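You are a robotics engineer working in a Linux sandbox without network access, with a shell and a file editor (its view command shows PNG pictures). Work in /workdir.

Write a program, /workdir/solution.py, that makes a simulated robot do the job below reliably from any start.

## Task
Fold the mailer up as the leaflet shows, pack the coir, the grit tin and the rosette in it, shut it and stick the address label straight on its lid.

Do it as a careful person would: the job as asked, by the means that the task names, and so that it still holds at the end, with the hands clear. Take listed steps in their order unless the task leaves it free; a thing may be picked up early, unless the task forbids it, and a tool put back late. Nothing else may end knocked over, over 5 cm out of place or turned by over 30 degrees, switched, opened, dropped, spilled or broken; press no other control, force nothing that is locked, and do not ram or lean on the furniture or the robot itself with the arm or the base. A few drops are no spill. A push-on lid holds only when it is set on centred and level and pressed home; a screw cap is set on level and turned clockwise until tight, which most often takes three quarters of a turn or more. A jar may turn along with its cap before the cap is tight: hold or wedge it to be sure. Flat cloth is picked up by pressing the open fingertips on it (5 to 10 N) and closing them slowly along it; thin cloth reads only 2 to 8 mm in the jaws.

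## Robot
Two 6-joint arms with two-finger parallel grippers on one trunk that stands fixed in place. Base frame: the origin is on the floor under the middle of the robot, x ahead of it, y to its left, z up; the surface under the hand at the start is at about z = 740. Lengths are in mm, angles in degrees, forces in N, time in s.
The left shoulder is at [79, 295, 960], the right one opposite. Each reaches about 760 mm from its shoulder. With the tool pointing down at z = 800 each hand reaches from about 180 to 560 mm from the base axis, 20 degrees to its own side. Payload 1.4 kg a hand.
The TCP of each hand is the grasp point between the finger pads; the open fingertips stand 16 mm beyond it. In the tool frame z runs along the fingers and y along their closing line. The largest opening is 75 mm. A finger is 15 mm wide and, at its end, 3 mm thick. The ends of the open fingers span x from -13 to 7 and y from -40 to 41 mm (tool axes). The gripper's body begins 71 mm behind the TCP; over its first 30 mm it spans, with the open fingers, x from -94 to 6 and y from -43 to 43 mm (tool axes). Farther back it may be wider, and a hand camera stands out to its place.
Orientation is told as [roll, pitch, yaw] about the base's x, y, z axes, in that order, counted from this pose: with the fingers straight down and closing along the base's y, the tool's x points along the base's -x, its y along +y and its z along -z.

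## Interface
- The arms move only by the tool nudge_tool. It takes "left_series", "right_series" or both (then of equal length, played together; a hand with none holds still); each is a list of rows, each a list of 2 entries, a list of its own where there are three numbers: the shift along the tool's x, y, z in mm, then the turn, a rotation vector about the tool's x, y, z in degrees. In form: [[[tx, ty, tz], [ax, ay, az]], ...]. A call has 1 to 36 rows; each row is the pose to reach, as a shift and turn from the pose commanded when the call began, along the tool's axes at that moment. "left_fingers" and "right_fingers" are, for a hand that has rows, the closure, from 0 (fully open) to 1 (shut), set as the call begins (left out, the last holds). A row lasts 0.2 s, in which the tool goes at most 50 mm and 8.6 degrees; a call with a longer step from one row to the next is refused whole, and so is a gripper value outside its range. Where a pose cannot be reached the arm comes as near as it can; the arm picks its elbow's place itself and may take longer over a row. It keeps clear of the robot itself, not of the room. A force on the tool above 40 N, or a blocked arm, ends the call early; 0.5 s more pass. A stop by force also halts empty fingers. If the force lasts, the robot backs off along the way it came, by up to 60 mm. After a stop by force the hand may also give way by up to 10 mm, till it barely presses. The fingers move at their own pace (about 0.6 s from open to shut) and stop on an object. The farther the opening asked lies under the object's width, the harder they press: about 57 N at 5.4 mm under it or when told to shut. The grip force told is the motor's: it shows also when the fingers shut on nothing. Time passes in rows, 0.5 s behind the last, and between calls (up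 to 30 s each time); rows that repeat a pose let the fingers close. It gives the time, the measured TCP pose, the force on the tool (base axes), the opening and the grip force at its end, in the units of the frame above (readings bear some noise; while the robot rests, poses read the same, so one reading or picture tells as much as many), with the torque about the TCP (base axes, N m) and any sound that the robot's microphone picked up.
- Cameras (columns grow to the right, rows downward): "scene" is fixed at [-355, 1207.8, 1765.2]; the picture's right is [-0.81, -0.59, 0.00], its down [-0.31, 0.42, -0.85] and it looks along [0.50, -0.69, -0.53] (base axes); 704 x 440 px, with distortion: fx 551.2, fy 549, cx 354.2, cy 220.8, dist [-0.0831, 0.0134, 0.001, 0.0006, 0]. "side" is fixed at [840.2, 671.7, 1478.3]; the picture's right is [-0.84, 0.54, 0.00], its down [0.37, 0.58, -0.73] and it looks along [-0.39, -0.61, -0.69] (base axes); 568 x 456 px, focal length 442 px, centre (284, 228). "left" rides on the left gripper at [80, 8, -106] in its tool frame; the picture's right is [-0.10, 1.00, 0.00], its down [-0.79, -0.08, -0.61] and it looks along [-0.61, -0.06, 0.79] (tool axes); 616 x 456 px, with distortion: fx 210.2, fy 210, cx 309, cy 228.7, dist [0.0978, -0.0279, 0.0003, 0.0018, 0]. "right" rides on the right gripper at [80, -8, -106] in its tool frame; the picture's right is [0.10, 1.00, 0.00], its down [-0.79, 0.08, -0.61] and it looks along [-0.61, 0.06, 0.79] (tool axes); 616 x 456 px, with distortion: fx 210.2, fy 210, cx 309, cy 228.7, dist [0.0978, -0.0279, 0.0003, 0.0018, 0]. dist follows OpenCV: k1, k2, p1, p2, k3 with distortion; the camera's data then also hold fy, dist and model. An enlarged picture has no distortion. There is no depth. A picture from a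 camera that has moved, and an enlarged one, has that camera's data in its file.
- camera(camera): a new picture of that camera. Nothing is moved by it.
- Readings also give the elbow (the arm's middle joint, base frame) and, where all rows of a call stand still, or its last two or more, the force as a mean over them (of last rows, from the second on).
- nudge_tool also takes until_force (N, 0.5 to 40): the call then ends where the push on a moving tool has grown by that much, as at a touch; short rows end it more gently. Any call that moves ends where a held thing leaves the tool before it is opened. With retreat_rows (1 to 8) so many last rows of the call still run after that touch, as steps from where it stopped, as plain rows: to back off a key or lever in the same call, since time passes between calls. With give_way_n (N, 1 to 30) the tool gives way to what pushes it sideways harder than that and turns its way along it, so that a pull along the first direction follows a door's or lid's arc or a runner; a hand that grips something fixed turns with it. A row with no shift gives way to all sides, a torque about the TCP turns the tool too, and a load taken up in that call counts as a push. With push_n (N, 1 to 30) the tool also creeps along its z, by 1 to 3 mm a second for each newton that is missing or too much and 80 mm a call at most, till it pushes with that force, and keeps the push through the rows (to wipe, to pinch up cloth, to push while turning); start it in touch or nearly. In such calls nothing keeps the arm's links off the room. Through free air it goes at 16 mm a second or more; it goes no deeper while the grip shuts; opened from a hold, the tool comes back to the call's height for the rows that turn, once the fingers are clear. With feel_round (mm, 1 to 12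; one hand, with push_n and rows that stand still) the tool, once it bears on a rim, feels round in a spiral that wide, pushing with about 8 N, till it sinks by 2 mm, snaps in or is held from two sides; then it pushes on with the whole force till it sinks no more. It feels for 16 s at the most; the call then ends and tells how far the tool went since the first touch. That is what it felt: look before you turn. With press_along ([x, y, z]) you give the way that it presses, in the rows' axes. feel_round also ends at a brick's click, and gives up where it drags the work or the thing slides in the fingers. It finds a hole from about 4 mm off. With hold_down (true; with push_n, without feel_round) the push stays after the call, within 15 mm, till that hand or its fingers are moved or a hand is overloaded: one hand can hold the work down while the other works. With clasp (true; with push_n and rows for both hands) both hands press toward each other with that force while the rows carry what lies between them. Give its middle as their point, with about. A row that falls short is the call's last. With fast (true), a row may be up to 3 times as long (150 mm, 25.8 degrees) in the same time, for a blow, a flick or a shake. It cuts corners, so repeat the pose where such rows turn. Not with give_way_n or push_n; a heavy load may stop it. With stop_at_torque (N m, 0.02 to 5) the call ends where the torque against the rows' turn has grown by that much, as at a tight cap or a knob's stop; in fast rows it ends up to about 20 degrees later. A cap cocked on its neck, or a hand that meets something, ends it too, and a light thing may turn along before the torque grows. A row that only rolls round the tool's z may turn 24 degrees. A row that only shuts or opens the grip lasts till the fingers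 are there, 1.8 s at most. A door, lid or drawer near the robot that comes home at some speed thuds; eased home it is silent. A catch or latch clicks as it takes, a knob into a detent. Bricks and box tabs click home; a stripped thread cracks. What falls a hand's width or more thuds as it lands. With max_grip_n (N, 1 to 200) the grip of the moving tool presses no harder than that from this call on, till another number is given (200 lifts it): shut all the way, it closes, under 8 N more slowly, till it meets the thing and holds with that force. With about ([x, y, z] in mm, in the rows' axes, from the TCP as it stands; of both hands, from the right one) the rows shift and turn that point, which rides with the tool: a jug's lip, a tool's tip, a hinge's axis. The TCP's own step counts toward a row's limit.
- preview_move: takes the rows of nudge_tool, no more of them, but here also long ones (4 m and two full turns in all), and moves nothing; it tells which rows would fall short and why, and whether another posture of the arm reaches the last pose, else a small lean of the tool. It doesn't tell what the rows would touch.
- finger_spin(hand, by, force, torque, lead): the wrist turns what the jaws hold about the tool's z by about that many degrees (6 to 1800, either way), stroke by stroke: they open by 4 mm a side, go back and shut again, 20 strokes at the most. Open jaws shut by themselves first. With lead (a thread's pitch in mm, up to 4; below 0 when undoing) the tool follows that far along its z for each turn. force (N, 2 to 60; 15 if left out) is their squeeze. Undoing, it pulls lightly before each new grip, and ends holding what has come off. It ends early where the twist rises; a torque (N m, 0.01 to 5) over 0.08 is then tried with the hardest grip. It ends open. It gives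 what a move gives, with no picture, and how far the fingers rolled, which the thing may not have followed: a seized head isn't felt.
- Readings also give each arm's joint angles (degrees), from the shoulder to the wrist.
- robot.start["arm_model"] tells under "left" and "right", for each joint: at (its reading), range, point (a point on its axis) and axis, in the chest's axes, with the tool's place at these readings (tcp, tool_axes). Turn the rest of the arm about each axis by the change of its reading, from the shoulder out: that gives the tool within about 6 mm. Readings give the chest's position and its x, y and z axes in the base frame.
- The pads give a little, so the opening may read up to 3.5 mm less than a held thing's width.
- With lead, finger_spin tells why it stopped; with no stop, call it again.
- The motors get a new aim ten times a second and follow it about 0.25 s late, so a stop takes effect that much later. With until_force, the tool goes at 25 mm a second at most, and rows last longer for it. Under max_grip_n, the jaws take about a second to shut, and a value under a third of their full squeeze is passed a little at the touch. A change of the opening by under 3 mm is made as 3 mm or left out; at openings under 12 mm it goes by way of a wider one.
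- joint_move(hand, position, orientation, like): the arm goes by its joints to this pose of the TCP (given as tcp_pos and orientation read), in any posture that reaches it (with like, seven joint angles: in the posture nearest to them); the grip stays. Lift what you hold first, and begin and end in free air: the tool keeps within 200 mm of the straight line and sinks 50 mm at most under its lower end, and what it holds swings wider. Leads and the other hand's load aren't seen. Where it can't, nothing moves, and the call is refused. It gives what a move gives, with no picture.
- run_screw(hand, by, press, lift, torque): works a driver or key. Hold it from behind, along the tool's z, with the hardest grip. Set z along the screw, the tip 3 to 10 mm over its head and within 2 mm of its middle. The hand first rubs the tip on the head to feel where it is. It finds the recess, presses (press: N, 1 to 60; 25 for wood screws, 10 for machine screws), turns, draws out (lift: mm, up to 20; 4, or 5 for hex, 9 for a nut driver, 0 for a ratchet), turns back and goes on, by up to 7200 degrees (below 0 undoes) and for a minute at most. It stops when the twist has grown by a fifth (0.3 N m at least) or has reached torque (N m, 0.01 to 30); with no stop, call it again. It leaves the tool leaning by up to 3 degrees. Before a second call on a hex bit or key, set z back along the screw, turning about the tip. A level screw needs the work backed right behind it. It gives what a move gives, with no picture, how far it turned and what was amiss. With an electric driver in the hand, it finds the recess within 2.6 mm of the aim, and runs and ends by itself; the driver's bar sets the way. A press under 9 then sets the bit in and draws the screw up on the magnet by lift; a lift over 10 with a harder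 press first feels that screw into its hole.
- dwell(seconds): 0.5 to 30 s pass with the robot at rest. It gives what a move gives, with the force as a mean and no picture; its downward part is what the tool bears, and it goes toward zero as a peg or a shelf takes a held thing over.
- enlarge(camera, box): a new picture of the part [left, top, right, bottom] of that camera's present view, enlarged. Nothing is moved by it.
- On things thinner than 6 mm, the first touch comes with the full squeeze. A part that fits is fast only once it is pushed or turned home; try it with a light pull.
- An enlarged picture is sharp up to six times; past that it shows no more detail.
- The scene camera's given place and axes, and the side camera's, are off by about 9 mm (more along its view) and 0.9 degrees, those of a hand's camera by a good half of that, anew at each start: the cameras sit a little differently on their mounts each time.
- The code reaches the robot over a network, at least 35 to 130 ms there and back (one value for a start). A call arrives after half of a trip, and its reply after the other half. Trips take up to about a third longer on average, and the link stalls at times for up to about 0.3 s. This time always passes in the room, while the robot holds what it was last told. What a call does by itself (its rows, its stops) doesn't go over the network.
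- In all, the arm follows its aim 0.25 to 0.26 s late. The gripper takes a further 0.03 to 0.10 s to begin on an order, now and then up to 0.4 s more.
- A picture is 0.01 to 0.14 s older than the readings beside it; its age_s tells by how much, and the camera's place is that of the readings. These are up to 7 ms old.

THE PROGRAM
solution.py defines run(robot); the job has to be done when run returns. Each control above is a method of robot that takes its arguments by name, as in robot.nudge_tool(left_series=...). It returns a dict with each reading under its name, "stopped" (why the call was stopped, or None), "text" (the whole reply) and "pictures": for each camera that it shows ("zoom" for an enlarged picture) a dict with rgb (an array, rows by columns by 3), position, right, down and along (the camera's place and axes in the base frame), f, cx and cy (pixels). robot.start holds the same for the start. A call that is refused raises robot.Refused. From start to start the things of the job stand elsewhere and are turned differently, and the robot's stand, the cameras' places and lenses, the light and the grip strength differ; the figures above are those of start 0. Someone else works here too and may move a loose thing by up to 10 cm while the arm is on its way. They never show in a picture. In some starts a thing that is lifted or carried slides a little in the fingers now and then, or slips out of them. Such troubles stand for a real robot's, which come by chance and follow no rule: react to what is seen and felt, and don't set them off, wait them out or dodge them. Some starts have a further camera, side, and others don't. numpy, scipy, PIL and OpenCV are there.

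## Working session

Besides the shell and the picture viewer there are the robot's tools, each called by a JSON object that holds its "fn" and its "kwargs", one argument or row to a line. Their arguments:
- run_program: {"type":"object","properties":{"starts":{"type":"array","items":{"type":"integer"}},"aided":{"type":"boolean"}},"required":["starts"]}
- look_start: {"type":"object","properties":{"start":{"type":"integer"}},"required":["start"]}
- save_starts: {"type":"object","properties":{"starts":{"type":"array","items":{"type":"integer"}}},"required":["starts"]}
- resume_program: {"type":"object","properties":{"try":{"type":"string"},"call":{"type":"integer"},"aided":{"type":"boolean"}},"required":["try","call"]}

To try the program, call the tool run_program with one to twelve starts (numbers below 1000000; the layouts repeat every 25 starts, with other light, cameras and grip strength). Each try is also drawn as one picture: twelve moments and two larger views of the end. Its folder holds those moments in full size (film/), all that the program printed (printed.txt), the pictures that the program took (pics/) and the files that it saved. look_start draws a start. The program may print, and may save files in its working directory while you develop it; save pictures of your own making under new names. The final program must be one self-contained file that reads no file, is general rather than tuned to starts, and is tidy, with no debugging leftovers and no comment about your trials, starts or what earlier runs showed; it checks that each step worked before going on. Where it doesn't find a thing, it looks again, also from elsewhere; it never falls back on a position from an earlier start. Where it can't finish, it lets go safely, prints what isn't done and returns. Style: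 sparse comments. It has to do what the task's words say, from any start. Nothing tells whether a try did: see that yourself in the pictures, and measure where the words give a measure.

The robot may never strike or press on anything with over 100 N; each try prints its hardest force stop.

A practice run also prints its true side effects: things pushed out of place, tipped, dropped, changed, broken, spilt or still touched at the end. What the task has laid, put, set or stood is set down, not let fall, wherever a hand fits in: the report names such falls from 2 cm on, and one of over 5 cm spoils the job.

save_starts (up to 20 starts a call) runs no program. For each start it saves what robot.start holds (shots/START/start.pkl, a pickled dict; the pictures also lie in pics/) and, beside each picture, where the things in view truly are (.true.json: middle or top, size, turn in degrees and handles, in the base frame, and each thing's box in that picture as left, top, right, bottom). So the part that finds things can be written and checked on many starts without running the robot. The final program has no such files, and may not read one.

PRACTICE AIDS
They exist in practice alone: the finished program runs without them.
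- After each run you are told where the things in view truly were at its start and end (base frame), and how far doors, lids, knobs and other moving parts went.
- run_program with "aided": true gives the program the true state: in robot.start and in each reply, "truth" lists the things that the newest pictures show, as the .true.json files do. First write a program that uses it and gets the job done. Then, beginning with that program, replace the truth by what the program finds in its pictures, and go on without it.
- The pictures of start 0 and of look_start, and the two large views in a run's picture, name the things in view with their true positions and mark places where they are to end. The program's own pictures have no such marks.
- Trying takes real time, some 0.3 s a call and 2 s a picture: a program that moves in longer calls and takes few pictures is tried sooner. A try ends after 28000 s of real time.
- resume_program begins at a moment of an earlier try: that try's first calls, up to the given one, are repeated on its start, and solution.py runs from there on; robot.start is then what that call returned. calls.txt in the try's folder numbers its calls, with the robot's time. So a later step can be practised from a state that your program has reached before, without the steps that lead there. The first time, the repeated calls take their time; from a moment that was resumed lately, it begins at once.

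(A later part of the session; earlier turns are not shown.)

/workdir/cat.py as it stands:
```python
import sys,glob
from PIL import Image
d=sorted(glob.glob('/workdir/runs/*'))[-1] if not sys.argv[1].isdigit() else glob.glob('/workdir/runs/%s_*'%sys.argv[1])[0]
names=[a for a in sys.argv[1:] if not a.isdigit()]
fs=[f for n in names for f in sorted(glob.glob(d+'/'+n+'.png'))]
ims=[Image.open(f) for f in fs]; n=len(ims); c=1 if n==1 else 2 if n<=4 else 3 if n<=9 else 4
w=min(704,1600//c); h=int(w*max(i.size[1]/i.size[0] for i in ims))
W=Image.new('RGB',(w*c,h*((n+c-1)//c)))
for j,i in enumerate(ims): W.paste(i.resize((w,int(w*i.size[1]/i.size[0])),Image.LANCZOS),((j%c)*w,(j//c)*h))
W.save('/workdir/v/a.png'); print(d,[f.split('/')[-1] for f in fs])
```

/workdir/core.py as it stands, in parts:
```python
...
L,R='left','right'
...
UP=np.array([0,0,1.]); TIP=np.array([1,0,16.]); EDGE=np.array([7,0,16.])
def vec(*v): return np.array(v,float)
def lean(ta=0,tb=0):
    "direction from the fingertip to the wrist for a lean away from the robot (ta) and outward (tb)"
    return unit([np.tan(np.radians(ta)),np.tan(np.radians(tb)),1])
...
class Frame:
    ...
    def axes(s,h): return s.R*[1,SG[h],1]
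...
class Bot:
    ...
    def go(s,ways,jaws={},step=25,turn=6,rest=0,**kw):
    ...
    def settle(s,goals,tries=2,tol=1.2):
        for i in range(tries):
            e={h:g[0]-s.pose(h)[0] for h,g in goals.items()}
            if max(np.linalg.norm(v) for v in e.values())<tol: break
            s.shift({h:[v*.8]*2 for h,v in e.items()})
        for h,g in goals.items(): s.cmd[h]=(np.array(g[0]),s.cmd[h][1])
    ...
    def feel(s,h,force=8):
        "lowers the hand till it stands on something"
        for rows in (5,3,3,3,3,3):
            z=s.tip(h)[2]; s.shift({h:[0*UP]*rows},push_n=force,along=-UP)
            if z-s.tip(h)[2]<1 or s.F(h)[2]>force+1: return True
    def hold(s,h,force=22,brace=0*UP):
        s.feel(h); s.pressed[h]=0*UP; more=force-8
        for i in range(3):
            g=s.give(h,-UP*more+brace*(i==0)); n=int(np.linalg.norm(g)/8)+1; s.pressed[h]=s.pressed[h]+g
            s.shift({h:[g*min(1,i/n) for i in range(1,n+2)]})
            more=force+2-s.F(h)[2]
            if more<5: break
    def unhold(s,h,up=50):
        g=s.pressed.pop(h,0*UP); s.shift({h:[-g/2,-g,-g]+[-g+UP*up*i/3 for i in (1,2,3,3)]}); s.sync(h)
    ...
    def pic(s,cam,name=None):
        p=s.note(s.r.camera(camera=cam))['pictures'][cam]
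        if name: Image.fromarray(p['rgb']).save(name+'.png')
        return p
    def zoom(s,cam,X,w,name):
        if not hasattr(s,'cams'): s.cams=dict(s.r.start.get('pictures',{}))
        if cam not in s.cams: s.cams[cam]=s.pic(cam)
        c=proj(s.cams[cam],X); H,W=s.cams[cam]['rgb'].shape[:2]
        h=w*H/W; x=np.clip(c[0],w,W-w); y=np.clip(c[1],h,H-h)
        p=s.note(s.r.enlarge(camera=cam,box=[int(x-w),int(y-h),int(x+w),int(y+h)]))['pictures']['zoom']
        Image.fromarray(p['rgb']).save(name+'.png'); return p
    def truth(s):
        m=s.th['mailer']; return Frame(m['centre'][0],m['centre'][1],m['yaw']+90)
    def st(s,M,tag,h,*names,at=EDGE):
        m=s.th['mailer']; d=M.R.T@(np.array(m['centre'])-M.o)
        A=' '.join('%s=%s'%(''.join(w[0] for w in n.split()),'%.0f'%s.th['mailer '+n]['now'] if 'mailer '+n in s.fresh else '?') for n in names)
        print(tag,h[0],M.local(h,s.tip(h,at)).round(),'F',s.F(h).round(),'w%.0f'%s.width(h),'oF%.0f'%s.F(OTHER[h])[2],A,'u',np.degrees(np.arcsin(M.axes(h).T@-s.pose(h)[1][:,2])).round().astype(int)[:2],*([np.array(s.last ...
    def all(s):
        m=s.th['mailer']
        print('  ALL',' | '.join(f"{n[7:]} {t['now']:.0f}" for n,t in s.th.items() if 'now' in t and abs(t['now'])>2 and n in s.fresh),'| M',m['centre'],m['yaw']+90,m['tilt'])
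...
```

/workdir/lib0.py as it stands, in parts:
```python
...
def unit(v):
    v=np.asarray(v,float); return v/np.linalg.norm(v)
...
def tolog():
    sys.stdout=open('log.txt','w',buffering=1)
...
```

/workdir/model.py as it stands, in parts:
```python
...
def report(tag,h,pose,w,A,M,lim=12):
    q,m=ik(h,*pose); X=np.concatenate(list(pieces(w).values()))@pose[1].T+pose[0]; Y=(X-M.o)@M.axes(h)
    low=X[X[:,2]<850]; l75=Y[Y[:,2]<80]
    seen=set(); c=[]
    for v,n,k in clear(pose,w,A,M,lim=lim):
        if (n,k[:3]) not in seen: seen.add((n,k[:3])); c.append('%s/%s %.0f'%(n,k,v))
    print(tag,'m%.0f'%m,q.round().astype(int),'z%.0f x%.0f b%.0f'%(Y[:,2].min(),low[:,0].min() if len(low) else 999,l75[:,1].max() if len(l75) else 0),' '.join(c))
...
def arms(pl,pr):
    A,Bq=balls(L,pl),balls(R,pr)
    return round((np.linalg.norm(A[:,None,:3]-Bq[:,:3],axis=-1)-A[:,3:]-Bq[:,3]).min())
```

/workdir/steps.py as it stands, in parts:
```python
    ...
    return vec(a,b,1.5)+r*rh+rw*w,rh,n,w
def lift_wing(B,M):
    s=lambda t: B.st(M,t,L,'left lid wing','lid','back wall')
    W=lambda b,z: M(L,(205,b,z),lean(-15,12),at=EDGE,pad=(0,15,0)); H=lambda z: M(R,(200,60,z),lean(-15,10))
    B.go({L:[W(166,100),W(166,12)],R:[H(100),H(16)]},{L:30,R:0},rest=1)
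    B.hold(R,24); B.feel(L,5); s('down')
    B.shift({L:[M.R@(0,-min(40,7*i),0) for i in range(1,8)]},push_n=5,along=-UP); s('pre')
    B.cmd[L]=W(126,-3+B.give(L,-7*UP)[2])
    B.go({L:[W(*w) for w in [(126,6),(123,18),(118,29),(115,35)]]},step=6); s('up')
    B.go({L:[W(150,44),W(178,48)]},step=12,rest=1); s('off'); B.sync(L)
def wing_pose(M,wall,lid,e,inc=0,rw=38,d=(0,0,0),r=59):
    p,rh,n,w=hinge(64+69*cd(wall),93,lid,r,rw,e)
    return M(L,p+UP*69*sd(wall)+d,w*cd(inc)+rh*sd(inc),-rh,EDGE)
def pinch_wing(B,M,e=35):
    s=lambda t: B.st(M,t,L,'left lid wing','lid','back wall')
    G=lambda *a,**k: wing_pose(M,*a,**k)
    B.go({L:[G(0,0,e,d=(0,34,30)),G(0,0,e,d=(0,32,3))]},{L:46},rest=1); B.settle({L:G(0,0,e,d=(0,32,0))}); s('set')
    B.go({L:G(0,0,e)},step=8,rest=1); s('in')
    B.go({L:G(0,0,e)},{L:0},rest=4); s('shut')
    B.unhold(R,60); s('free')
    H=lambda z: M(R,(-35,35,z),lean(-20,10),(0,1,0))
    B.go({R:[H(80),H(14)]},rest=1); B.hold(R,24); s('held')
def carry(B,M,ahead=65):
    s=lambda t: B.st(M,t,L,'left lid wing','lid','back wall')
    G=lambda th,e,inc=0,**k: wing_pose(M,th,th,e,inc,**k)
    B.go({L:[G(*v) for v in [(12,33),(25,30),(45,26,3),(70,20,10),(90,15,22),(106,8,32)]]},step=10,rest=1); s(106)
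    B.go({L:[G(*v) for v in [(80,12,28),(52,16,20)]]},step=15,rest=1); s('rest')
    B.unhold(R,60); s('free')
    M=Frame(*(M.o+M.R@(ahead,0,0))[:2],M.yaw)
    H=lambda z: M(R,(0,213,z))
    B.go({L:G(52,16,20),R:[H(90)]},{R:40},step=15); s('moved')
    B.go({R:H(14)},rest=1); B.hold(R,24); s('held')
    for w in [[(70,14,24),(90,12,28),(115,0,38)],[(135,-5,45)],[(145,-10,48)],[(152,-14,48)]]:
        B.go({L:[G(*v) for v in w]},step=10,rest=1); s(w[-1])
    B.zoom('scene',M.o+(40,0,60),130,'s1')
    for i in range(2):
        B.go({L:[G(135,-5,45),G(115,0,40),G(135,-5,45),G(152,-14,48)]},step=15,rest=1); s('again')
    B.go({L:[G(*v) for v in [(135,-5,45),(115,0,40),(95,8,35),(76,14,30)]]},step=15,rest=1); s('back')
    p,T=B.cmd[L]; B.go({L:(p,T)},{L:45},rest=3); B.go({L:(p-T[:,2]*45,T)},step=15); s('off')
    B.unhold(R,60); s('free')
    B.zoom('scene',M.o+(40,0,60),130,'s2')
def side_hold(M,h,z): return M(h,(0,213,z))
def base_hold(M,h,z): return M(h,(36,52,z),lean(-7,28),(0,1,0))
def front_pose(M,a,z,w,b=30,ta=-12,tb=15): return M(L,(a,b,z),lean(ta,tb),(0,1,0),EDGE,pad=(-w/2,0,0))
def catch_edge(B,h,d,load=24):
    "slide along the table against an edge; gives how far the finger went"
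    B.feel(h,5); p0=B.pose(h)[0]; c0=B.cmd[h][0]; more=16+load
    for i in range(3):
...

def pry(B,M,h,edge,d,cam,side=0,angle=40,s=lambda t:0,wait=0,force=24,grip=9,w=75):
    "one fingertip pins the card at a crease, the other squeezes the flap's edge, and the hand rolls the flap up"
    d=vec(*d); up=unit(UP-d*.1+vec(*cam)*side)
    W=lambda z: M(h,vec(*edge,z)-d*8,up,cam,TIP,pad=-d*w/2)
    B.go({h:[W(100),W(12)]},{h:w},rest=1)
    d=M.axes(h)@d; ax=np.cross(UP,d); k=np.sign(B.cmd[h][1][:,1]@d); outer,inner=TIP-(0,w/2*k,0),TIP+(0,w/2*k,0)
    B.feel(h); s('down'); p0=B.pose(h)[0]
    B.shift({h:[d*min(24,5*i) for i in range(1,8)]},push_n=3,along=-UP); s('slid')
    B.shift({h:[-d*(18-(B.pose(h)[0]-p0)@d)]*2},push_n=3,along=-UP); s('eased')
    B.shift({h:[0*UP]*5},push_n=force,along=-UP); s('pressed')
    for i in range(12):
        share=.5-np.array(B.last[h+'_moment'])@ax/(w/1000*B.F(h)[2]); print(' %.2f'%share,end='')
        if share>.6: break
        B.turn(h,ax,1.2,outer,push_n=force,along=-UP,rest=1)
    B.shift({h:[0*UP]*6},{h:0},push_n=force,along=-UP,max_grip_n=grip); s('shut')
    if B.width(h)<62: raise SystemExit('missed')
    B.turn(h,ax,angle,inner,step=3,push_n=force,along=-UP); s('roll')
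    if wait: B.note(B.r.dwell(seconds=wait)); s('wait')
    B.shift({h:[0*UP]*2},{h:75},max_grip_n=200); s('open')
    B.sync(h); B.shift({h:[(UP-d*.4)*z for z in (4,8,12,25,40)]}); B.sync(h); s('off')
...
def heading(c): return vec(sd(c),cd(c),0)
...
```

```bash
cd /workdir && ./lg; python3 cat.py 's*'
```

```text
  ALL back wall 73 | front wall 75 | right front ear -6 | left front ear -6 | M [392.0, 13.0, 741.0] 0.0 0
near l [-105.   38.   43.] F [-0. -1.  3.] w29 oF3 fw=75 bw=73 lfe=-6 rfe=-6 u [-17  13] M 0 0 1 r0 t0
(-97, 33) l [-69.  40.  46.] F [-6.  4.  2.] w29 oF25 fw=98 bw=73 lfe=-6 rfe=-6 u [-16  17] M 0 0 1 r0 t0
(-78, 42) l [-53.  40.  52.] F [ 2. -4. -3.] w29 oF25 fw=111 bw=73 lfe=-6 rfe=-6 u [-15  22] M 0 0 1 r0 t0
(-64, 48) l [-43.  35.  58.] F [ 2. -4. -2.] w30 oF25 fw=95 bw=73 lfe=-6 rfe=-6 u [-15  26] M 0 0 1 r0 t0
(-38, 45) l [-28.  28.  55.] F [-2. -1.  4.] w29 oF25 fw=115 bw=73 lfe=-6 rfe=-6 u [-13  36] M 0 0 1 r0 t0
(-21, 30) l [-21.  29.  34.] F [-6.  1.  6.] w29 oF24 fw=137 bw=73 lfe=-6 rfe=-6 u [-13  36] M 0 0 1 r0 t0
(-15, 20) l [-16.  29.  25.] F [-12.   9.  22.] w29 oF25 fw=149 bw=73 lfe=-33 rfe=-33 u [-14  36] M 0 0 1 r0 t0
(-14, 10) l [-13.  27.  17.] F [-14.  11.  26.] w29 oF24 fw=161 bw=73 lfe=-78 rfe=-78 u [-15  37] M 0 0 1 r0 t0
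free l [-9. 24. 20.] F [-4.  4. 10.] w29 oF-3 fw=159 bw=72 lfe=-70 rfe=-70 u [-16  38] M 6 -3 1 r0 t0
8 l [-5. 22. 20.] F [-4.  4. 10.] w29 oF-2 fw=159 bw=71 lfe=-69 rfe=-69 u [-17  38] M 10 -6 1 r0 t0
14 l [ 2. 16. 18.] F [-4.  4. 13.] w29 oF-1 fw=160 bw=70 lfe=-71 rfe=-71 u [-19  39] M 18 -11 1 r0 t0
20 l [13.  9. 15.] F [-5.  4. 16.] w29 oF-2 fw=162 bw=70 lfe=-74 rfe=-74 u [-21  41] M 31 -20 1 r0 t0
off l [-93.  38. 112.] F [-1.  2. -3.] w29 oF-2 fw=95 bw=69 lfe=-40 rfe=-40 u [-8  9] M 27 -18 1 r0 t0
wait l [-94.  38. 114.] F [ 0.  1. -1.] w29 oF-1 fw=95 bw=69 lfe=-40 rfe=-40 u [-8  9] M 27 -18 1 r0 t0
95 233.5 s enlarge
/workdir/runs/073_start15 ['s1.png', 's2.png', 's3.png']
```

View /workdir/v/a.png

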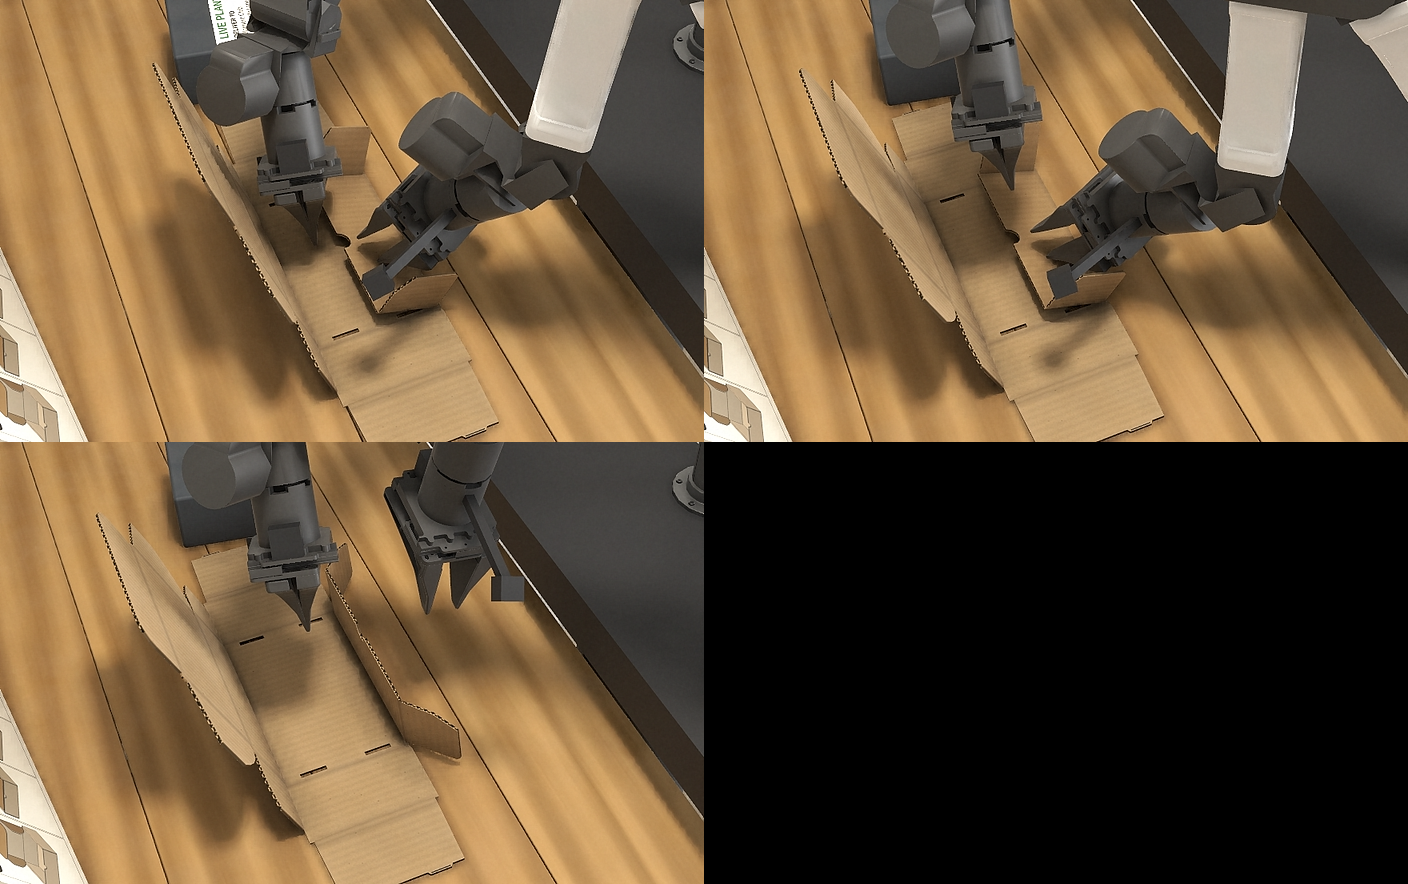

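```bash
cd /workdir && ./lg 042; cat runs/042_start15/calls.txt | head -45 | awk '{printf "%s:%s ",$1,$2}'; echo; cat runs/042_start15/solution.py; python3 cat.py 042 's1' 's2'
```

```text
drag l [ 37. 131.   1.] F [7. 1. 8.] w0 oF10  M 29 -2 1 r-3 t0
drag r [ 28. 135.   3.] F [ 8. -1. 10.] w0 oF8  M 29 -2 1 r-3 t0
drag l [  7. 133.   2.] F [ 6. -1.  5.] w0 oF6  M 6 -1 1 r-2 t0
drag r [  9. 134.   3.] F [6. 1. 6.] w0 oF5  M 6 -1 1 r-2 t0
up l [-13. 140.  68.] F [ 0.  1. -3.] w0 oF-4  M 5 -1 2 r-1 t0
  ALL  | M [325.0, 19.0, 742.0] 1.0 0
down l [200. 153.  -1.] F [-0.  0.  4.] w30 oF25 llw=0 l=0 bw=-0 M 0 0 2 r0 t0
pre l [200. 132.  -1.] F [-8. 11.  8.] w30 oF25 llw=-0 l=0 bw=-0 M 0 0 2 r0 t0
up l [200. 121.  35.] F [-0.  7. -2.] w30 oF25 llw=35 l=0 bw=-0 M 0 0 2 r0 t0
off l [201. 166.  50.] F [ 7. -1. -2.] w30 oF24 llw=12 l=0 bw=-0 M 0 0 2 r0 t0
set l [193. 156.  24.] F [-9. -2.  2.] w46 oF25 llw=12 l=0 bw=-0 M 0 0 2 r0 t0
in l [191. 126.  21.] F [11.  5. -1.] w46 oF25 llw=12 l=0 bw=-0 M 0 0 2 r0 t0
shut l [192. 124.  25.] F [ 7.  3. -0.] w2 oF25 llw=34 l=0 bw=-0 M 0 0 2 r0 t0
free l [191. 122.  25.] F [ 7.  3. -0.] w2 oF-2 llw=33 l=0 bw=-0 M -1 -1 2 r-1 t0
held l [191. 122.  25.] F [ 4.  1. -0.] w2 oF24 llw=33 l=0 bw=0 M -2 -1 1 r-1 t0
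106 l [ 26. 136. 119.] F [ 8.  5. -6.] w2 oF28 llw=12 l=? bw=103 M -1 -1 6 r-1 t3
rest l [135. 132. 104.] F [-6. -4.  2.] w2 oF20 llw=17 l=7 bw=50 M 3 -3 1 r-2 t0
free l [134. 132. 105.] F [-7. -1.  1.] w2 oF-5 llw=16 l=4 bw=52 M 5 -5 2 r-1 t0
moved l [135. 131. 107.] F [-11.  -3.  -0.] w2 oF0 llw=16 l=2 bw=? M 8 -6 2 r-1 t0
held l [135. 131. 107.] F [-8. -2.  0.] w2 oF24 llw=16 l=2 bw=? M 8 -6 2 r-1 t0
(115, 0, 38) l [ 13. 125. 127.] F [3. 7. 4.] w2 oF23 llw=4 l=? bw=? M 4 -7 15 r0 t6
(135, -5, 45) l [-20. 128. 102.] F [-2.  8.  7.] w2 oF23 llw=3 l=? bw=? M 4 -7 15 r0 t8
(145, -10, 48) l [-29. 132.  89.] F [2. 5. 5.] w2 oF23 llw=-1 l=? bw=? M 1 -7 13 r1 t6
  SHORT left hand out of reach, approached as far as the arm can: row 2 (row 2: joint 3 at its end (1 is at the shoulder); short by 8.0 mm and 4.0 degrees)
(152, -14, 48) l [-33. 135.  80.] F [0. 8. 6.] w2 oF22 llw=-6 l=? bw=? M -1 -7 9 r1 t4
  SHORT left hand out of reach, approached as far as the arm can: row 15 (row 15: joint 3 at its end (1 is at the shoulder); short by 6.0 mm and 3.0 degrees)
again l [-39. 134.  71.] F [ 0. 11.  8.] w2 oF21 llw=-12 l=? bw=? M -7 -12 1 r3 t0
  SHORT left hand out of reach, approached as far as the arm can: row 15 (row 15: joint 3 at its end (1 is at the shoulder); short by 6.0 mm and 3.0 degrees)
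again l [-40. 131.  71.] F [-2. 13.  8.] w2 oF22 llw=-12 l=? bw=? M -6 -15 1 r3 t0
back l [ 86. 128. 117.] F [-7.  6.  6.] w2 oF22 llw=12 l=10 bw=? M -0 -14 1 r1 t0
off l [ 81. 154. 142.] F [-0. -0. -2.] w44 oF22 llw=2 l=? bw=? M -0 -14 1 r1 t0
free l [ 79. 154. 143.] F [ 0. -0. -3.] w44 oF-3 llw=2 l=? bw=? M -0 -13 1 r1 t0
  ALL left lid wing 2 | M [390.0, 7.0, 741.0] 2.0 0
41 95.4 s enlarge
1:5.4 2:7.5 3:9.3 4:10.7 5:12.2 6:15.8 7:18.2 8:19.9 9:22.3 10:24.4 11:27.2 12:29.4 13:33.1 14:34.1 15:35.2 16:37.0 17:39.0 18:41.1 19:45.7 20:47.9 21:49.6 22:55.6 23:58.5 24:60.6 25:64.4 26:66.0 27:68.3 28:69.5 29:70.5 30:74.6 31:76.4 32:77.8 33:78.9 34:79.0 35:82.9 36:86.5 37:90.4 38:92.0 39:93.2 40:95.3 41:95.4 
import sys; sys.path.insert(0,'/workdir')
from steps import *
def run(robot):
    tolog(); B=Bot(robot)
    drag(B,B.truth(),Frame(320,20,2)); M=B.truth(); B.all()
    lift_wing(B,M); pinch_wing(B,M); carry(B,M); B.all()
/workdir/runs/042_start15 ['s1.png', 's2.png']
```

View /workdir/v/a.png

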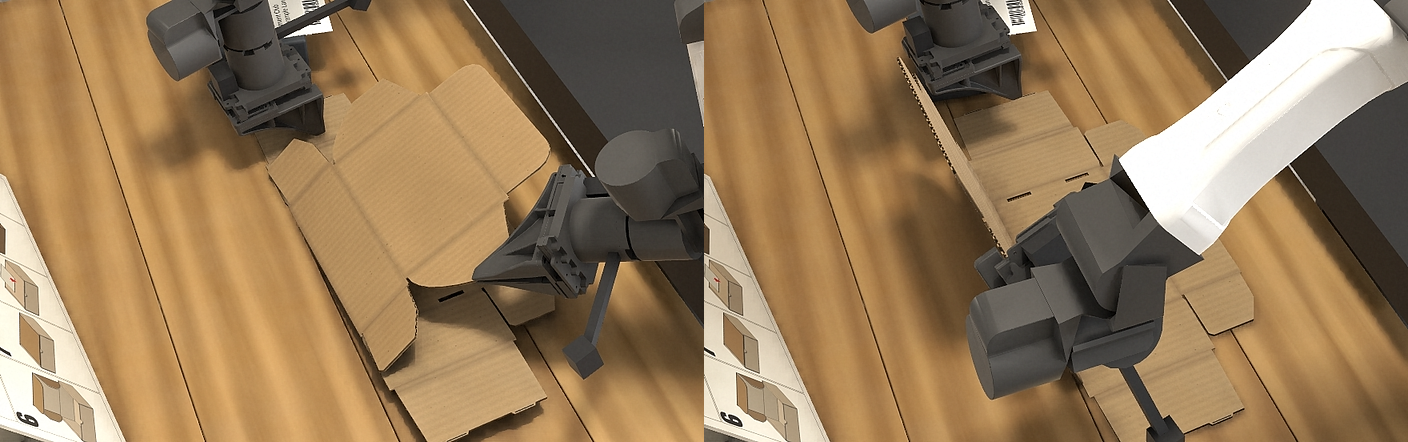

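```bash
cd /workdir && cat > t1.py <<'E'
from model import *
from steps import *
for x0,y0,yaw in [(370,20,0),(390,20,0),(390,20,10),(390,20,-10),(390,60,0),(390,-30,0),(410,20,0)]:
    M=Frame(x0,y0,yaw); out=[]
    d=vec(0,-1,0)
    for side in (.1,.25,.35):
        up=unit(UP-d*.1+vec(-1,0,0)*side)
        p,T=M(L,vec(200,154,0),up,(-1,0,0),TIP,pad=-d*37.5); ms=[ik(L,p,T)[1]]
        dd=M.axes(L)@d; ax=np.cross(UP,dd); c=p+T@(TIP)+dd*37.5; Q=rv(ax*36)
        ms.append(ik(L,c+Q@(p-c),Q@T)[1]); out.append('pry%.2f %.0f %.0f'%(side,*ms))
    G=lambda th,e,inc=0,**k: wing_pose(M,th,th,e,inc,**k)
    print(x0,y0,yaw,out,[round(ik(L,*G(*v))[1]) for v in [(0,35),(12,33),(25,30),(45,26,3),(70,20,10),(90,15,22),(106,8,32),(120,0,38),(135,-5,45),(145,-10,48)]], [round(ik(L,*G(0,35,inc))[1]) for inc in (-10,-20,-30)])
E
python3 t1.py
```

```text
370 20 0 ['pry0.10 -6 -37', 'pry0.25 12 -20', 'pry0.35 23 -9'] [-8, 14, 28, 23, 19, 25, 33, 24, 7, -2] [19, 38, 43]
390 20 0 ['pry0.10 -16 -46', 'pry0.25 2 -29', 'pry0.35 14 -18'] [-18, 4, 28, 24, 19, 25, 33, 29, 11, 2] [9, 34, 43]
390 20 10 ['pry0.10 2 -38', 'pry0.25 19 -22', 'pry0.35 30 -12'] [12, 33, 31, 28, 26, 32, 27, 18, 5, -1] [37, 42, 49]
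390 20 -10 ['pry0.10 -32 -52', 'pry0.25 -13 -34', 'pry0.35 -1 -22'] [-46, -25, -2, 20, 15, 21, 28, 21, 20, 11] [-20, 7, 31]
390 60 0 ['pry0.10 -12 -37', 'pry0.25 7 -19', 'pry0.35 18 -8'] [-22, -1, 23, 21, 16, 22, 29, 27, 11, 1] [4, 30, 40]
390 -30 0 ['pry0.10 -23 -59', 'pry0.25 -5 -43', 'pry0.35 6 -32'] [-15, 7, 30, 28, 25, 30, 39, 29, 15, 7] [11, 35, 48]
410 20 0 ['pry0.10 -26 -55', 'pry0.25 -7 -38', 'pry0.35 4 -26'] [-28, -6, 18, 24, 19, 25, 33, 33, 16, 7] [-1, 24, 43]
```

```bash
cd /workdir && python3 - <<'E'
s=open('steps.py').read()
i=s.index('def lift_wing'); j=s.index('def wing_pose')
s=s[:i]+s[j:]
i=s.index('def pinch_wing'); j=s.index('def pry(')
s=s[:i]+'''def pinch_wing(B,M,e=35):
    s=lambda t: B.st(M,t,L,'left lid wing','lid','back wall')
    G=lambda *a,**k: wing_pose(M,*a,**k)
    B.go({L:[G(0,0,e,d=(0,34,70)),G(0,0,e,d=(0,32,3))]},{L:46},rest=1); B.settle({L:G(0,0,e,d=(0,32,0))}); s('set')
    B.go({L:G(0,0,e)},step=8,rest=1); s('in')
    B.go({L:G(0,0,e)},{L:0},rest=4); s('shut')
def carry(B,M,ahead=72):
    s=lambda t: B.st(M,t,L,'left lid wing','lid','back wall','left back ear')
    G=lambda th,e,inc=0,**k: wing_pose(M,th,th,e,inc,**k)
    H=lambda z: M(R,(-35,35,z),lean(-20,10),(0,1,0))
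    B.go({R:[H(90),H(14)]},{R:0},rest=1); B.hold(R,24); s('held')
    B.go({L:[G(*v) for v in [(12,33),(25,30),(45,26,3),(70,20,10),(90,15,22),(70,16,20),(46,18,16)]]},step=12,rest=1); s('rest')
    B.unhold(R,30); s('free')
    M=Frame(*(M.o+M.R@(ahead,0,0))[:2],M.yaw)
    B.go({L:G(46,18,16,d=(5,0,0)),R:H(40)},step=15); s('moved')
    B.go({R:H(14)},rest=1); B.hold(R,24); s('held')
    B.go({L:[G(*v) for v in [(70,16,22),(90,12,28),(108,6,34)]]},step=12,rest=1); s(108)
    B.go({L:G(108,6,34,d=(0,0,-8))},rest=1); s(108)
    B.unhold(R,40); s('free')
    P=lambda a,b,z: M(R,(a,b,z),lean(-4,4),heading(230))
    B.go({R:[M(R,(-45,200,130),lean(-10,8),heading(-60)),P(40,220,130)]}); s('away')
    B.go({L:[G(125,0,38,d=(0,0,-8)),G(142,-8,44,d=(0,0,-8))]},step=12,rest=1); s(142)
    B.zoom('scene',M.o+(40,0,60),130,'s1')
    B.go({R:[P(22,40,110),P(20,40,52)]},rest=1); B.feel(R,5); s('on'); B.st(M,'on',R,'back wall','lid',at=TIP)
    p,T=B.cmd[L]; B.go({L:(p,T)},{L:36},rest=2); B.go({L:[(p-T[:,2]*50,T),(p-T[:,2]*50+M.R@(0,60,60),T)]},step=15); s('off')
    for a,z in [(14,28),(10,18),(8,12)]:
        B.go({R:P(a,40,z)},step=5,rest=1); B.st(M,z,R,'back wall','lid','right back ear',at=TIP)
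    B.zoom('scene',M.o+(40,0,60),130,'s2')
    B.go({R:[P(*v) for v in [(20,40,42),(50,40,64),(115,40,80),(115,230,130)]]},step=22,rest=1); B.st(M,'off',R,'back wall','lid','right back ear',at=TIP)
    B.zoom('scene',M.o+(40,0,60),130,'s3')
def wing_pry(B,M):
    s=lambda t: B.st(M,t,L,'left lid wing','lid',at=TIP)
    pry(B,M,L,(206,154),(0,-1,0),(-1,0,0),side=.28,angle=36,s=s)
'''+s[j:]
open('steps.py','w').write(s)
E
cat > t1.py <<'E'
from model import *
from steps import *
M=Frame(392,20,2)
G=lambda th,e,inc=0,**k: wing_pose(M,th,th,e,inc,**k)
P=lambda a,b,z: M(R,(a,b,z),lean(-4,4),heading(230))
l=G(142,-8,44,d=(0,0,-8)); report('L',L,l,2,dict(back=135,lid=14),M)
for v,A in [((40,220,130),dict(back=108)),((22,40,110),dict(back=135,lid=14)),((20,40,44),dict(back=135,lid=14)),((8,40,14),dict(back=168)),((20,40,42),dict(back=137)),((50,40,64),dict(back=103)),((115,40,80),dict(back=100)),((115,230,130),dict(back=100))]:
    report(str(v),R,P(*v),0,A,M); print(arms(l,P(*v)))
report('x',R,M(R,(-45,200,130),lean(-10,8),heading(-60)),0,dict(back=108),M)
E
python3 t1.py
```

```text
L m4 [ 19  12 171 -58  61 -84] z74 x274 b131 wingL/fin- -6 wingL/tip+ -3
(40, 220, 130) m30 [ 9 31 86 58 86 47] z130 x999 b0 
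384
(22, 40, 110) m29 [32 41 74 59 89 70] z110 x409 b0 
216
(20, 40, 44) m42 [32 46 82 46 89 71] z44 x389 b65 lid/tip- -3 back/tip- -3 lid/fin- 8
208
(8, 40, 14) m47 [33 47 88 40 89 71] z14 x367 b110 back/tip- -2 lid/tip- 2 base/tip- 10
202
(20, 40, 42) m42 [32 46 82 46 89 71] z42 x389 b65 back/tip- -3 lid/tip- -2 tuck/cam 6 lid/fin- 6
208
(50, 40, 64) m30 [31 50 69 55 88 69] z64 x432 b46 lid/body -12 tuck/stalk -9 lid/fin- -6 lid/root- -6 lid/tip- -4 back/tip+ -3 wingR/body 1 lid/neck 5 lid/stalk 6 tuck/neck 8 tuck/cam 8 tuck/motor 10 lid/cam 11
226
(115, 40, 80) m-0 [27 77 14 84 88 65] z80 x497 b46 tuck/cam -10 lid/cam -6 tuck/stalk 6
271
(115, 230, 130) m16 [ 6 50 54 71 86 45] z130 x999 b0 
427
x m44 [ 21  11 113  44  86 -10] z129 x999 b0 
```

```bash
cd /workdir && sed -i 's/P=lambda a,b,z: M(R,(a,b,z),lean(-4,4),heading(230))/P=lambda a,b,z: M(R,(a,b,z),lean(-3,5),heading(0))/; s/P(22,40,110),P(20,40,52)/P(22,60,110),P(20,60,52)/; s/P(a,40,z)/P(a,60,z)/; s/(20,40,42),(50,40,64),(115,40,80),(115,230,130)/(22,60,42),(62,60,62),(110,90,80),(110,230,130)/; s/heading(-60)/heading(-10)/' steps.py && sed -i 's/lean(-4,4),heading(230)/lean(-3,5),heading(0)/; s/,40,\([0-9]*\)),dict/,60,\1),dict/g; s/(115,60,80)/(110,90,80)/' t1.py && python3 t1.py
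cat > solution.py <<'E'
import sys; sys.path.insert(0,'/workdir')
from steps import *
def run(robot):
    tolog(); B=Bot(robot); B.pic('scene'); M=B.truth()
    wing_pry(B,M); M=B.truth(); pinch_wing(B,M); carry(B,M); B.pic('scene'); B.all()
E
```

```text
L m4 [ 19  12 171 -58  61 -84] z74 x274 b131 wingL/fin- -6 wingL/tip+ -3
(40, 220, 130) m31 [ 19  28  91  57  86 -73] z129 x999 b0 
308
(22, 60, 110) m28 [ 40  42  73  60  88 -52] z109 x414 b0 
158
(20, 60, 44) m41 [ 40  46  81  47  88 -52] z43 x387 b68 back/tip+ -3 lid/tip+ -1 lid/fin+ 10
147
(8, 60, 14) m47 [ 41  47  86  41  88 -51] z13 x352 b72 back/tip+ -1 lid/tip+ 7 base/tip+ 9
141
(20, 60, 42) m41 [ 40  46  81  47  88 -52] z41 x387 b68 back/tip+ -2 lid/tip+ 1 lid/fin+ 8
147
(50, 60, 64) m29 [ 38  50  69  56  88 -54] z63 x434 b66 lid/body -14 lid/neck -11 lid/fin+ -10 tuck/neck -9 lid/root+ -6 lid/tip+ -4 tuck/motor -3 back/tip+ -3 wingR/cam -2
166
(110, 90, 80) m10 [ 31  60  46  68  87 -61] z79 x495 b96 
230
(115, 230, 130) m20 [ 15  44  64  68  86 -77] z129 x999 b0 
350
x m44 [ 21  11 113  44  86 -10] z129 x999 b0 
```

{"fn": "resume_program", "kwargs": {
  "try": "042_start15",
  "call": 5,
  "aided": true
}}

```text
start 15: the program ran to its end; ended at 112 s after 52 calls; force stops 0; side effects: none; picture: runs/074_start15/film.png
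truly, at the start (base frame, mm): mailer middle [368.0, 19.0, 741.0], turned -91.0 degrees; coir middle [482.0, 425.0, 760.0], turned -83.0 degrees; mailer inside top [372.0, 19.0, 743.0], turned -91.0 degrees; grit tin middle [398.0, 415.0, 760.0], turned -83.0 degrees; rosette middle [315.0, 407.0, 766.0], turned -83.0 degrees; address label middle [375.0, -320.0, 815.0], turned -100.0 degrees; mailer right front ear middle [269.0, -109.0, 741.0], turned to -0.0 degrees (shut 90.0, open 0.0); mailer front wall middle [269.0, 20.0, 741.0], turned to 0.0 degrees (shut 90.0, open 0.0); mailer right outer wall middle [366.0, -119.0, 741.0], turned to 0.0 degrees (shut 90.0, open 0.0); mailer right wall top middle [365.0, -157.0, 741.0], turned to 0.0 degrees (shut 90.0, open 0.0); mailer right inner wall middle [365.0, -194.0, 741.0], turned to 0.0 degrees (shut 90.0, open 0.0); mailer left front ear middle [272.0, 149.0, 741.0], turned to -0.0 degrees (shut 90.0, open 0.0); mailer right back ear middle [463.0, -111.0, 741.0], turned to 0.0 degrees (shut 90.0, open 0.0); mailer back wall middle [466.0, 18.0, 741.0], turned to -0.0 degrees (shut 90.0, open 0.0); mailer left outer wall middle [369.0, 157.0, 741.0], turned to 0.0 degrees (shut 90.0, open 0.0); goods board middle [398.0, 415.0, 744.0], turned -83.0 degrees
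truly, at the end (base frame, mm): mailer middle [336.0, -11.0, 741.0], turned -83.0 degrees; coir middle [482.0, 425.0, 760.0], turned -83.0 degrees; mailer inside top [340.0, -11.0, 743.0], turned -83.0 degrees; grit tin middle [398.0, 415.0, 760.0], turned -83.0 degrees; rosette middle [315.0, 407.0, 766.0], turned -83.0 degrees; address label middle [375.0, -320.0, 815.0], turned -100.0 degrees; mailer right lid wing middle [442.0, -117.0, 871.0], turned to 0.3 degrees (shut 90.0, open 0.0); mailer right back ear middle [423.0, -130.0, 774.0], turned to -1.2 degrees (shut 90.0, open 0.0); mailer left lid wing middle [411.0, 117.0, 871.0], turned to 4.1 degrees (shut 90.0, open 0.0); label feeder middle [412.0, -327.0, 777.0], turned -100.0 degrees; mailer left inner wall middle [310.0, 200.0, 742.0], turned to -0.0 degrees (shut 90.0, open 0.0); mailer right inner wall middle [362.0, -223.0, 742.0], turned to 0.2 degrees (shut 90.0, open 0.0); mailer right wall top middle [357.0, -186.0, 742.0], turned to 0.4 degrees (shut 90.0, open 0.0); mailer left wall top middle [314.0, 163.0, 742.0], turned to 0.4 degrees (shut 90.0, open 0.0); mailer left back ear middle [391.0, 125.0, 774.0], turned to -1.1 degrees (shut 90.0, open 0.0); mailer right outer wall middle [352.0, -148.0, 742.0], turned to 0.0 degrees (shut 90.0, open 0.0)
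truly, parts that move: mailer right front ear turns from 90 (shut) to 0 (open) degrees: -0 at the start, -0 to 1.3 on the way, 0.9 at the end; mailer front wall turns from 90 (shut) to 0 (open) degrees: 0 at the start, 0 to 2.2 on the way, 0.6 at the end; mailer right outer wall turns from 90 (shut) to 0 (open) degrees: 0 at the start, 0 to 1.3 on the way, 0 at the end; mailer right wall top turns from 90 (shut) to 0 (open) degrees: 0 at the start, 0 to 0.7 on the way, 0.4 at the end; mailer right inner wall turns from 90 (shut) to 0 (open) degrees: 0 at the start, 0 to 0.2 on the way, 0.2 at the end; mailer left front ear turns from 90 (shut) to 0 (open) degrees: -0 at the start, -0 to 1 on the way, 1 at the end; mailer right back ear turns from 90 (shut) to 0 (open) degrees: 0 at the start, -2.3 to 1.4 on the way, -1.2 at the end; mailer back wall turns from 90 (shut) to 0 (open) degrees: -0 at the start, -0.1 to 136.2 on the way, 116.3 at the end
```

```bash
cd /workdir && ./lg; python3 cat.py 's*'
```

```text
down l [201. 127.   2.] F [-3.  1. 12.] w75 oF-2 llw=0 l=0 u [-15   5] M 0 0 2 r0 t0
slid l [201. 114.   1.] F [-9.  7.  5.] w75 oF-2 llw=0 l=0 u [-15   3] M 0 0 2 r0 t0
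eased l [201. 116.   1.] F [ 4. -1.  7.] w75 oF-2 llw=0 l=0 u [-15   3] M 0 0 2 r0 t0
pressed l [200. 116.  -2.] F [-2.  1. 22.] w75 oF-2 llw=0 l=0 u [-15   3] M 0 0 2 r0 t0
 -0.09 0.06 0.07 0.63shut l [200. 115.  -3.] F [-1.  4. 25.] w71 oF-1 llw=0 l=0 u [-15   1] M 0 1 2 r0 t0
  SHORT left   (row 12: the arm can't take that pose from this posture; short by 0.0 mm and 1.0 degrees)
roll l [211. 104.  18.] F [-2. -4. 25.] w35 oF-1 llw=13 l=0 u [-18 -30] M 3 -0 2 r-2 t0
open l [204. 123.  24.] F [-3. -3. 27.] w74 oF-1 llw=13 l=0 u [-17 -35] M 3 1 2 r-2 t0
off l [203. 126.  28.] F [ 4. -3. -3.] w75 oF0 llw=13 l=0 u [-15 -30] M -1 1 2 r-1 t0
set l [192. 155.  24.] F [-11.  -2.   3.] w46 oF-2 llw=13 l=0 bw=-0 u [ 1 55] M 0 0 2 r0 t0
in l [191. 124.  21.] F [ 6.  1. -2.] w46 oF0 llw=13 l=0 bw=-0 u [ 1 55] M 0 0 2 r0 t0
shut l [190. 120.  26.] F [10.  2. -2.] w2 oF-1 llw=33 l=0 bw=-0 u [ 1 56] M -3 -5 2 r-1 t0
held l [190. 120.  26.] F [ 5.  2. -2.] w2 oF29 llw=33 l=0 bw=0 lbe=0 u [ 1 56] M -3 -5 1 r-1 t0
rest l [146. 130.  99.] F [-8. -4.  1.] w2 oF22 llw=19 l=6 bw=44 lbe=0 u [-1 65] M 3 -5 1 r-2 t0
free l [145. 130. 100.] F [-6. -2.  1.] w2 oF-5 llw=18 l=3 bw=45 lbe=0 u [-1 65] M 5 -7 2 r-1 t0
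moved l [154. 129. 102.] F [-9. -2.  1.] w2 oF1 llw=17 l=3 bw=47 lbe=0 u [-1 66] M 18 -9 2 r1 t0
held l [152. 129. 101.] F [-9. -2.  0.] w2 oF30 llw=17 l=1 bw=48 lbe=0 u [-1 66] M 16 -10 1 r0 t0
108 l [ 28. 135. 122.] F [ 8.  4. -5.] w2 oF29 llw=10 l=-0 bw=108 lbe=0 u [-16  55] M 16 -10 6 r0 t2
108 l [ 28. 135. 116.] F [2. 4. 1.] w2 oF29 llw=9 l=0 bw=110 lbe=0 u [-16  55] M 16 -10 3 r1 t1
free l [ 26. 132. 117.] F [-1.  0.  1.] w2 oF-4 llw=7 l=5 bw=104 lbe=0 u [-15  56] M 7 -17 3 r1 t1
away l [ 24. 131. 117.] F [0. 0. 1.] w2 oF-1 llw=7 l=6 bw=? lbe=0 u [-15  56] M 1 -19 3 r0 t1
142 l [-39. 120.  81.] F [-1.  3.  6.] w2 oF-1 llw=-7 l=? bw=? lbe=-1 u [-26  50] M -11 -32 2 r2 t0
on l [-39. 121.  80.] F [-2.  2.  4.] w2 oF7 llw=-8 l=8 bw=136 lbe=-2 u [-26  49] M -11 -32 1 r2 t0
on r [25. 59. 30.] F [-2. -3.  7.] w0 oF4 bw=136 l=8 u [-4  5] M -11 -32 1 r2 t0
  SHORT left   (row 10: joint 6 at its end (1 is at the shoulder); short by 6.0 mm and 0.0 degrees)
off l [-52. 225. 159.] F [ 1. -2. -4.] w36 oF3 llw=4 l=2 bw=116 lbe=-1 u [-29  45] M -28 -32 1 r3 t0
28 r [19. 59.  5.] F [-1. -1.  3.] w0 oF-3 bw=116 l=1 rbe=-1 u [-4  6] M -43 -33 1 r3 t0
18 r [17. 60.  1.] F [ 4.  3. 16.] w0 oF-2 bw=117 l=1 rbe=-1 u [-4  5] M -46 -33 1 r3 t0
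12 r [17. 62. -0.] F [ 1.  0. 23.] w0 oF-2 bw=116 l=1 rbe=-1 u [-5  5] M -48 -33 1 r3 t0
off r [114. 229. 102.] F [ 5.  2. -1.] w0 oF-2 bw=? l=? rbe=-1 u [-3  5] M -60 -31 1 r7 t0
  ALL left lid wing 4 | M [336.0, -11.0, 741.0] 7.0 0
57 111.4 s camera
/workdir/runs/074_start15 ['s1.png', 's2.png', 's3.png']
```

View /workdir/v/a.png

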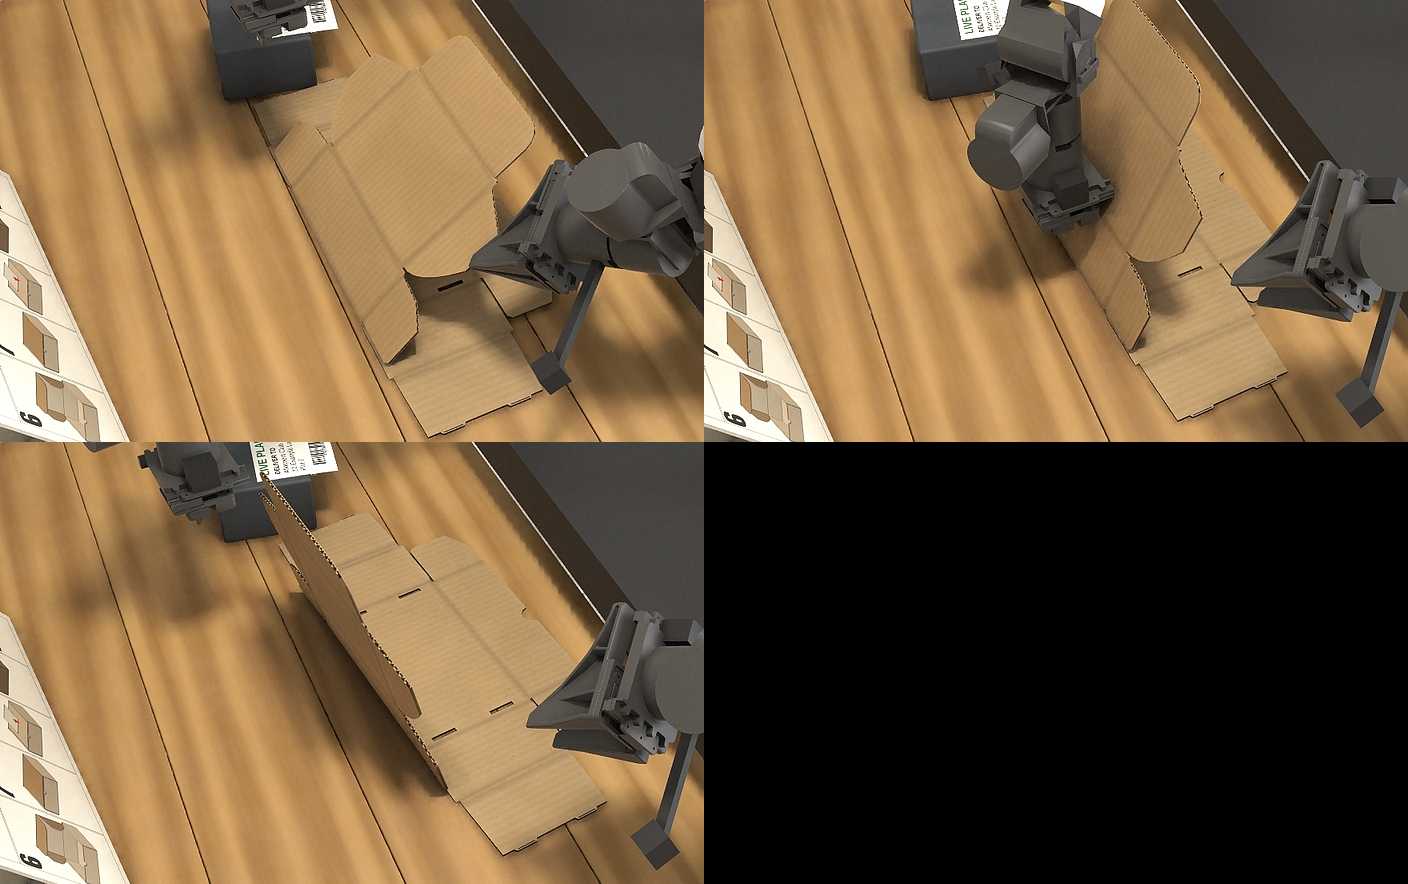

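```bash
cd /workdir && cat > t1.py <<'E'
from model import *
from steps import *
for x0,y0 in [(392,20),(410,20),(410,-30),(410,70)]:
  M=Frame(x0,y0,0); print(x0,y0)
  for wall,lid in [(46,46),(108,108),(140,140),(166,140),(166,130)]:
    best=sorted([(round(ik(L,*wing_pose(M,wall,lid,e,inc))[1]),e,inc) for e in (-10,0,10) for inc in range(10,70,6)],reverse=True)
    print(wall,lid,best[:4],[round(ik(L,*wing_pose(M,wall,lid,0,inc))[1]) for inc in (20,30,40,50)],ik(L,*wing_pose(M,wall,lid,0,40))[0].round())
E
python3 t1.py
```

```text
392 20
46 46 [(5, 10, 10), (-8, 10, 16), (-17, 10, 22), (-25, 10, 28)] [-39, -46, -54, -61] [  4.  86.  14. 120.  37. -85.]
108 108 [(49, 10, 64), (49, 0, 64), (47, 0, 58), (46, 10, 58)] [18, 29, 39, 43] [  8.  11. 127.  16.  43. -79.]
140 140 [(14, -10, 28), (13, -10, 34), (12, 0, 16), (11, 0, 22)] [13, 7, 4, 3] [ 13.  16. 171. -65.  51. -79.]
166 140 [(12, 0, 16), (12, -10, 28), (9, 0, 22), (8, -10, 34)] [11, 5, 1, 0] [ 14.  33. 174. -85.  52. -78.]
166 130 [(18, -10, 34), (16, -10, 64), (16, -10, 40), (15, 0, 22)] [16, 11, 8, 8] [ 12.  13. 167. -49.  49. -77.]
410 20
46 46 [(-4, 10, 10), (-16, 10, 16), (-26, 10, 22), (-34, 10, 28)] [-48, -55, -63, -70] [  4.  86.  14. 120.  37. -85.]
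108 108 [(53, 10, 64), (50, 10, 58), (48, 0, 64), (47, 10, 52)] [18, 29, 38, 43] [  7.  14. 122.  17.  43. -80.]
140 140 [(17, -10, 34), (15, 0, 22), (14, -10, 64), (14, -10, 40)] [17, 11, 8, 7] [ 12.  17. 167. -61.  50. -80.]
166 140 [(14, -10, 28), (13, 0, 22), (13, -10, 34), (12, 0, 16)] [15, 9, 5, 4] [ 13.  31. 170. -79.  51. -79.]
166 130 [(20, -10, 40), (20, -10, 34), (19, 0, 22), (19, -10, 64)] [17, 15, 12, 12] [ 11.  15. 163. -46.  48. -78.]
410 -30
46 46 [(9, 10, 10), (-7, 10, 16), (-20, 10, 22), (-30, 0, 10)] [-43, -54, -63, -72] [  9.  86.  14. 116.  35. -79.]
108 108 [(58, 10, 64), (55, 0, 64), (54, 10, 58), (53, 0, 58)] [21, 33, 45, 51] [ 16.  15. 123.   9.  47. -69.]
140 140 [(22, -10, 22), (20, -10, 64), (19, -10, 28), (18, 0, 64)] [12, 12, 11, 12] [ 25.  20. 164. -66.  61. -72.]
166 140 [(19, -10, 22), (18, -10, 16), (17, -10, 64), (16, -10, 28)] [-1, 1, 7, 9] [ 27.  33. 167. -81.  63. -71.]
166 130 [(26, -10, 64), (25, -10, 22), (24, -10, 28), (23, -10, 58)] [18, 15, 14, 16] [ 24.  19. 161. -53.  58. -69.]
410 70
46 46 [(-18, 10, 10), (-25, 10, 16), (-32, 10, 22), (-39, 10, 28)] [-52, -58, -64, -70] [ -1.  87.  14. 124.  41. -91.]
108 108 [(51, 10, 64), (48, 10, 58), (47, 10, 52), (44, 10, 46)] [1, 17, 26, 33] [ -1.  15. 120.  28.  40. -92.]
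140 140 [(12, 0, 34), (12, -10, 46), (11, -10, 40), (10, 10, 22)] [-14, 14, 8, 5] [ -2.  13. 167. -47.  38. -92.]
166 140 [(11, -10, 40), (9, 0, 34), (9, 0, 28), (8, -10, 46)] [-17, 12, 5, 2] [ -2.  26. 170. -63.  38. -93.]
166 130 [(18, -10, 46), (17, 0, 34), (17, -10, 52), (15, -10, 64)] [-13, 13, 14, 11] [ -2.  12. 161. -31.  39. -93.]
```

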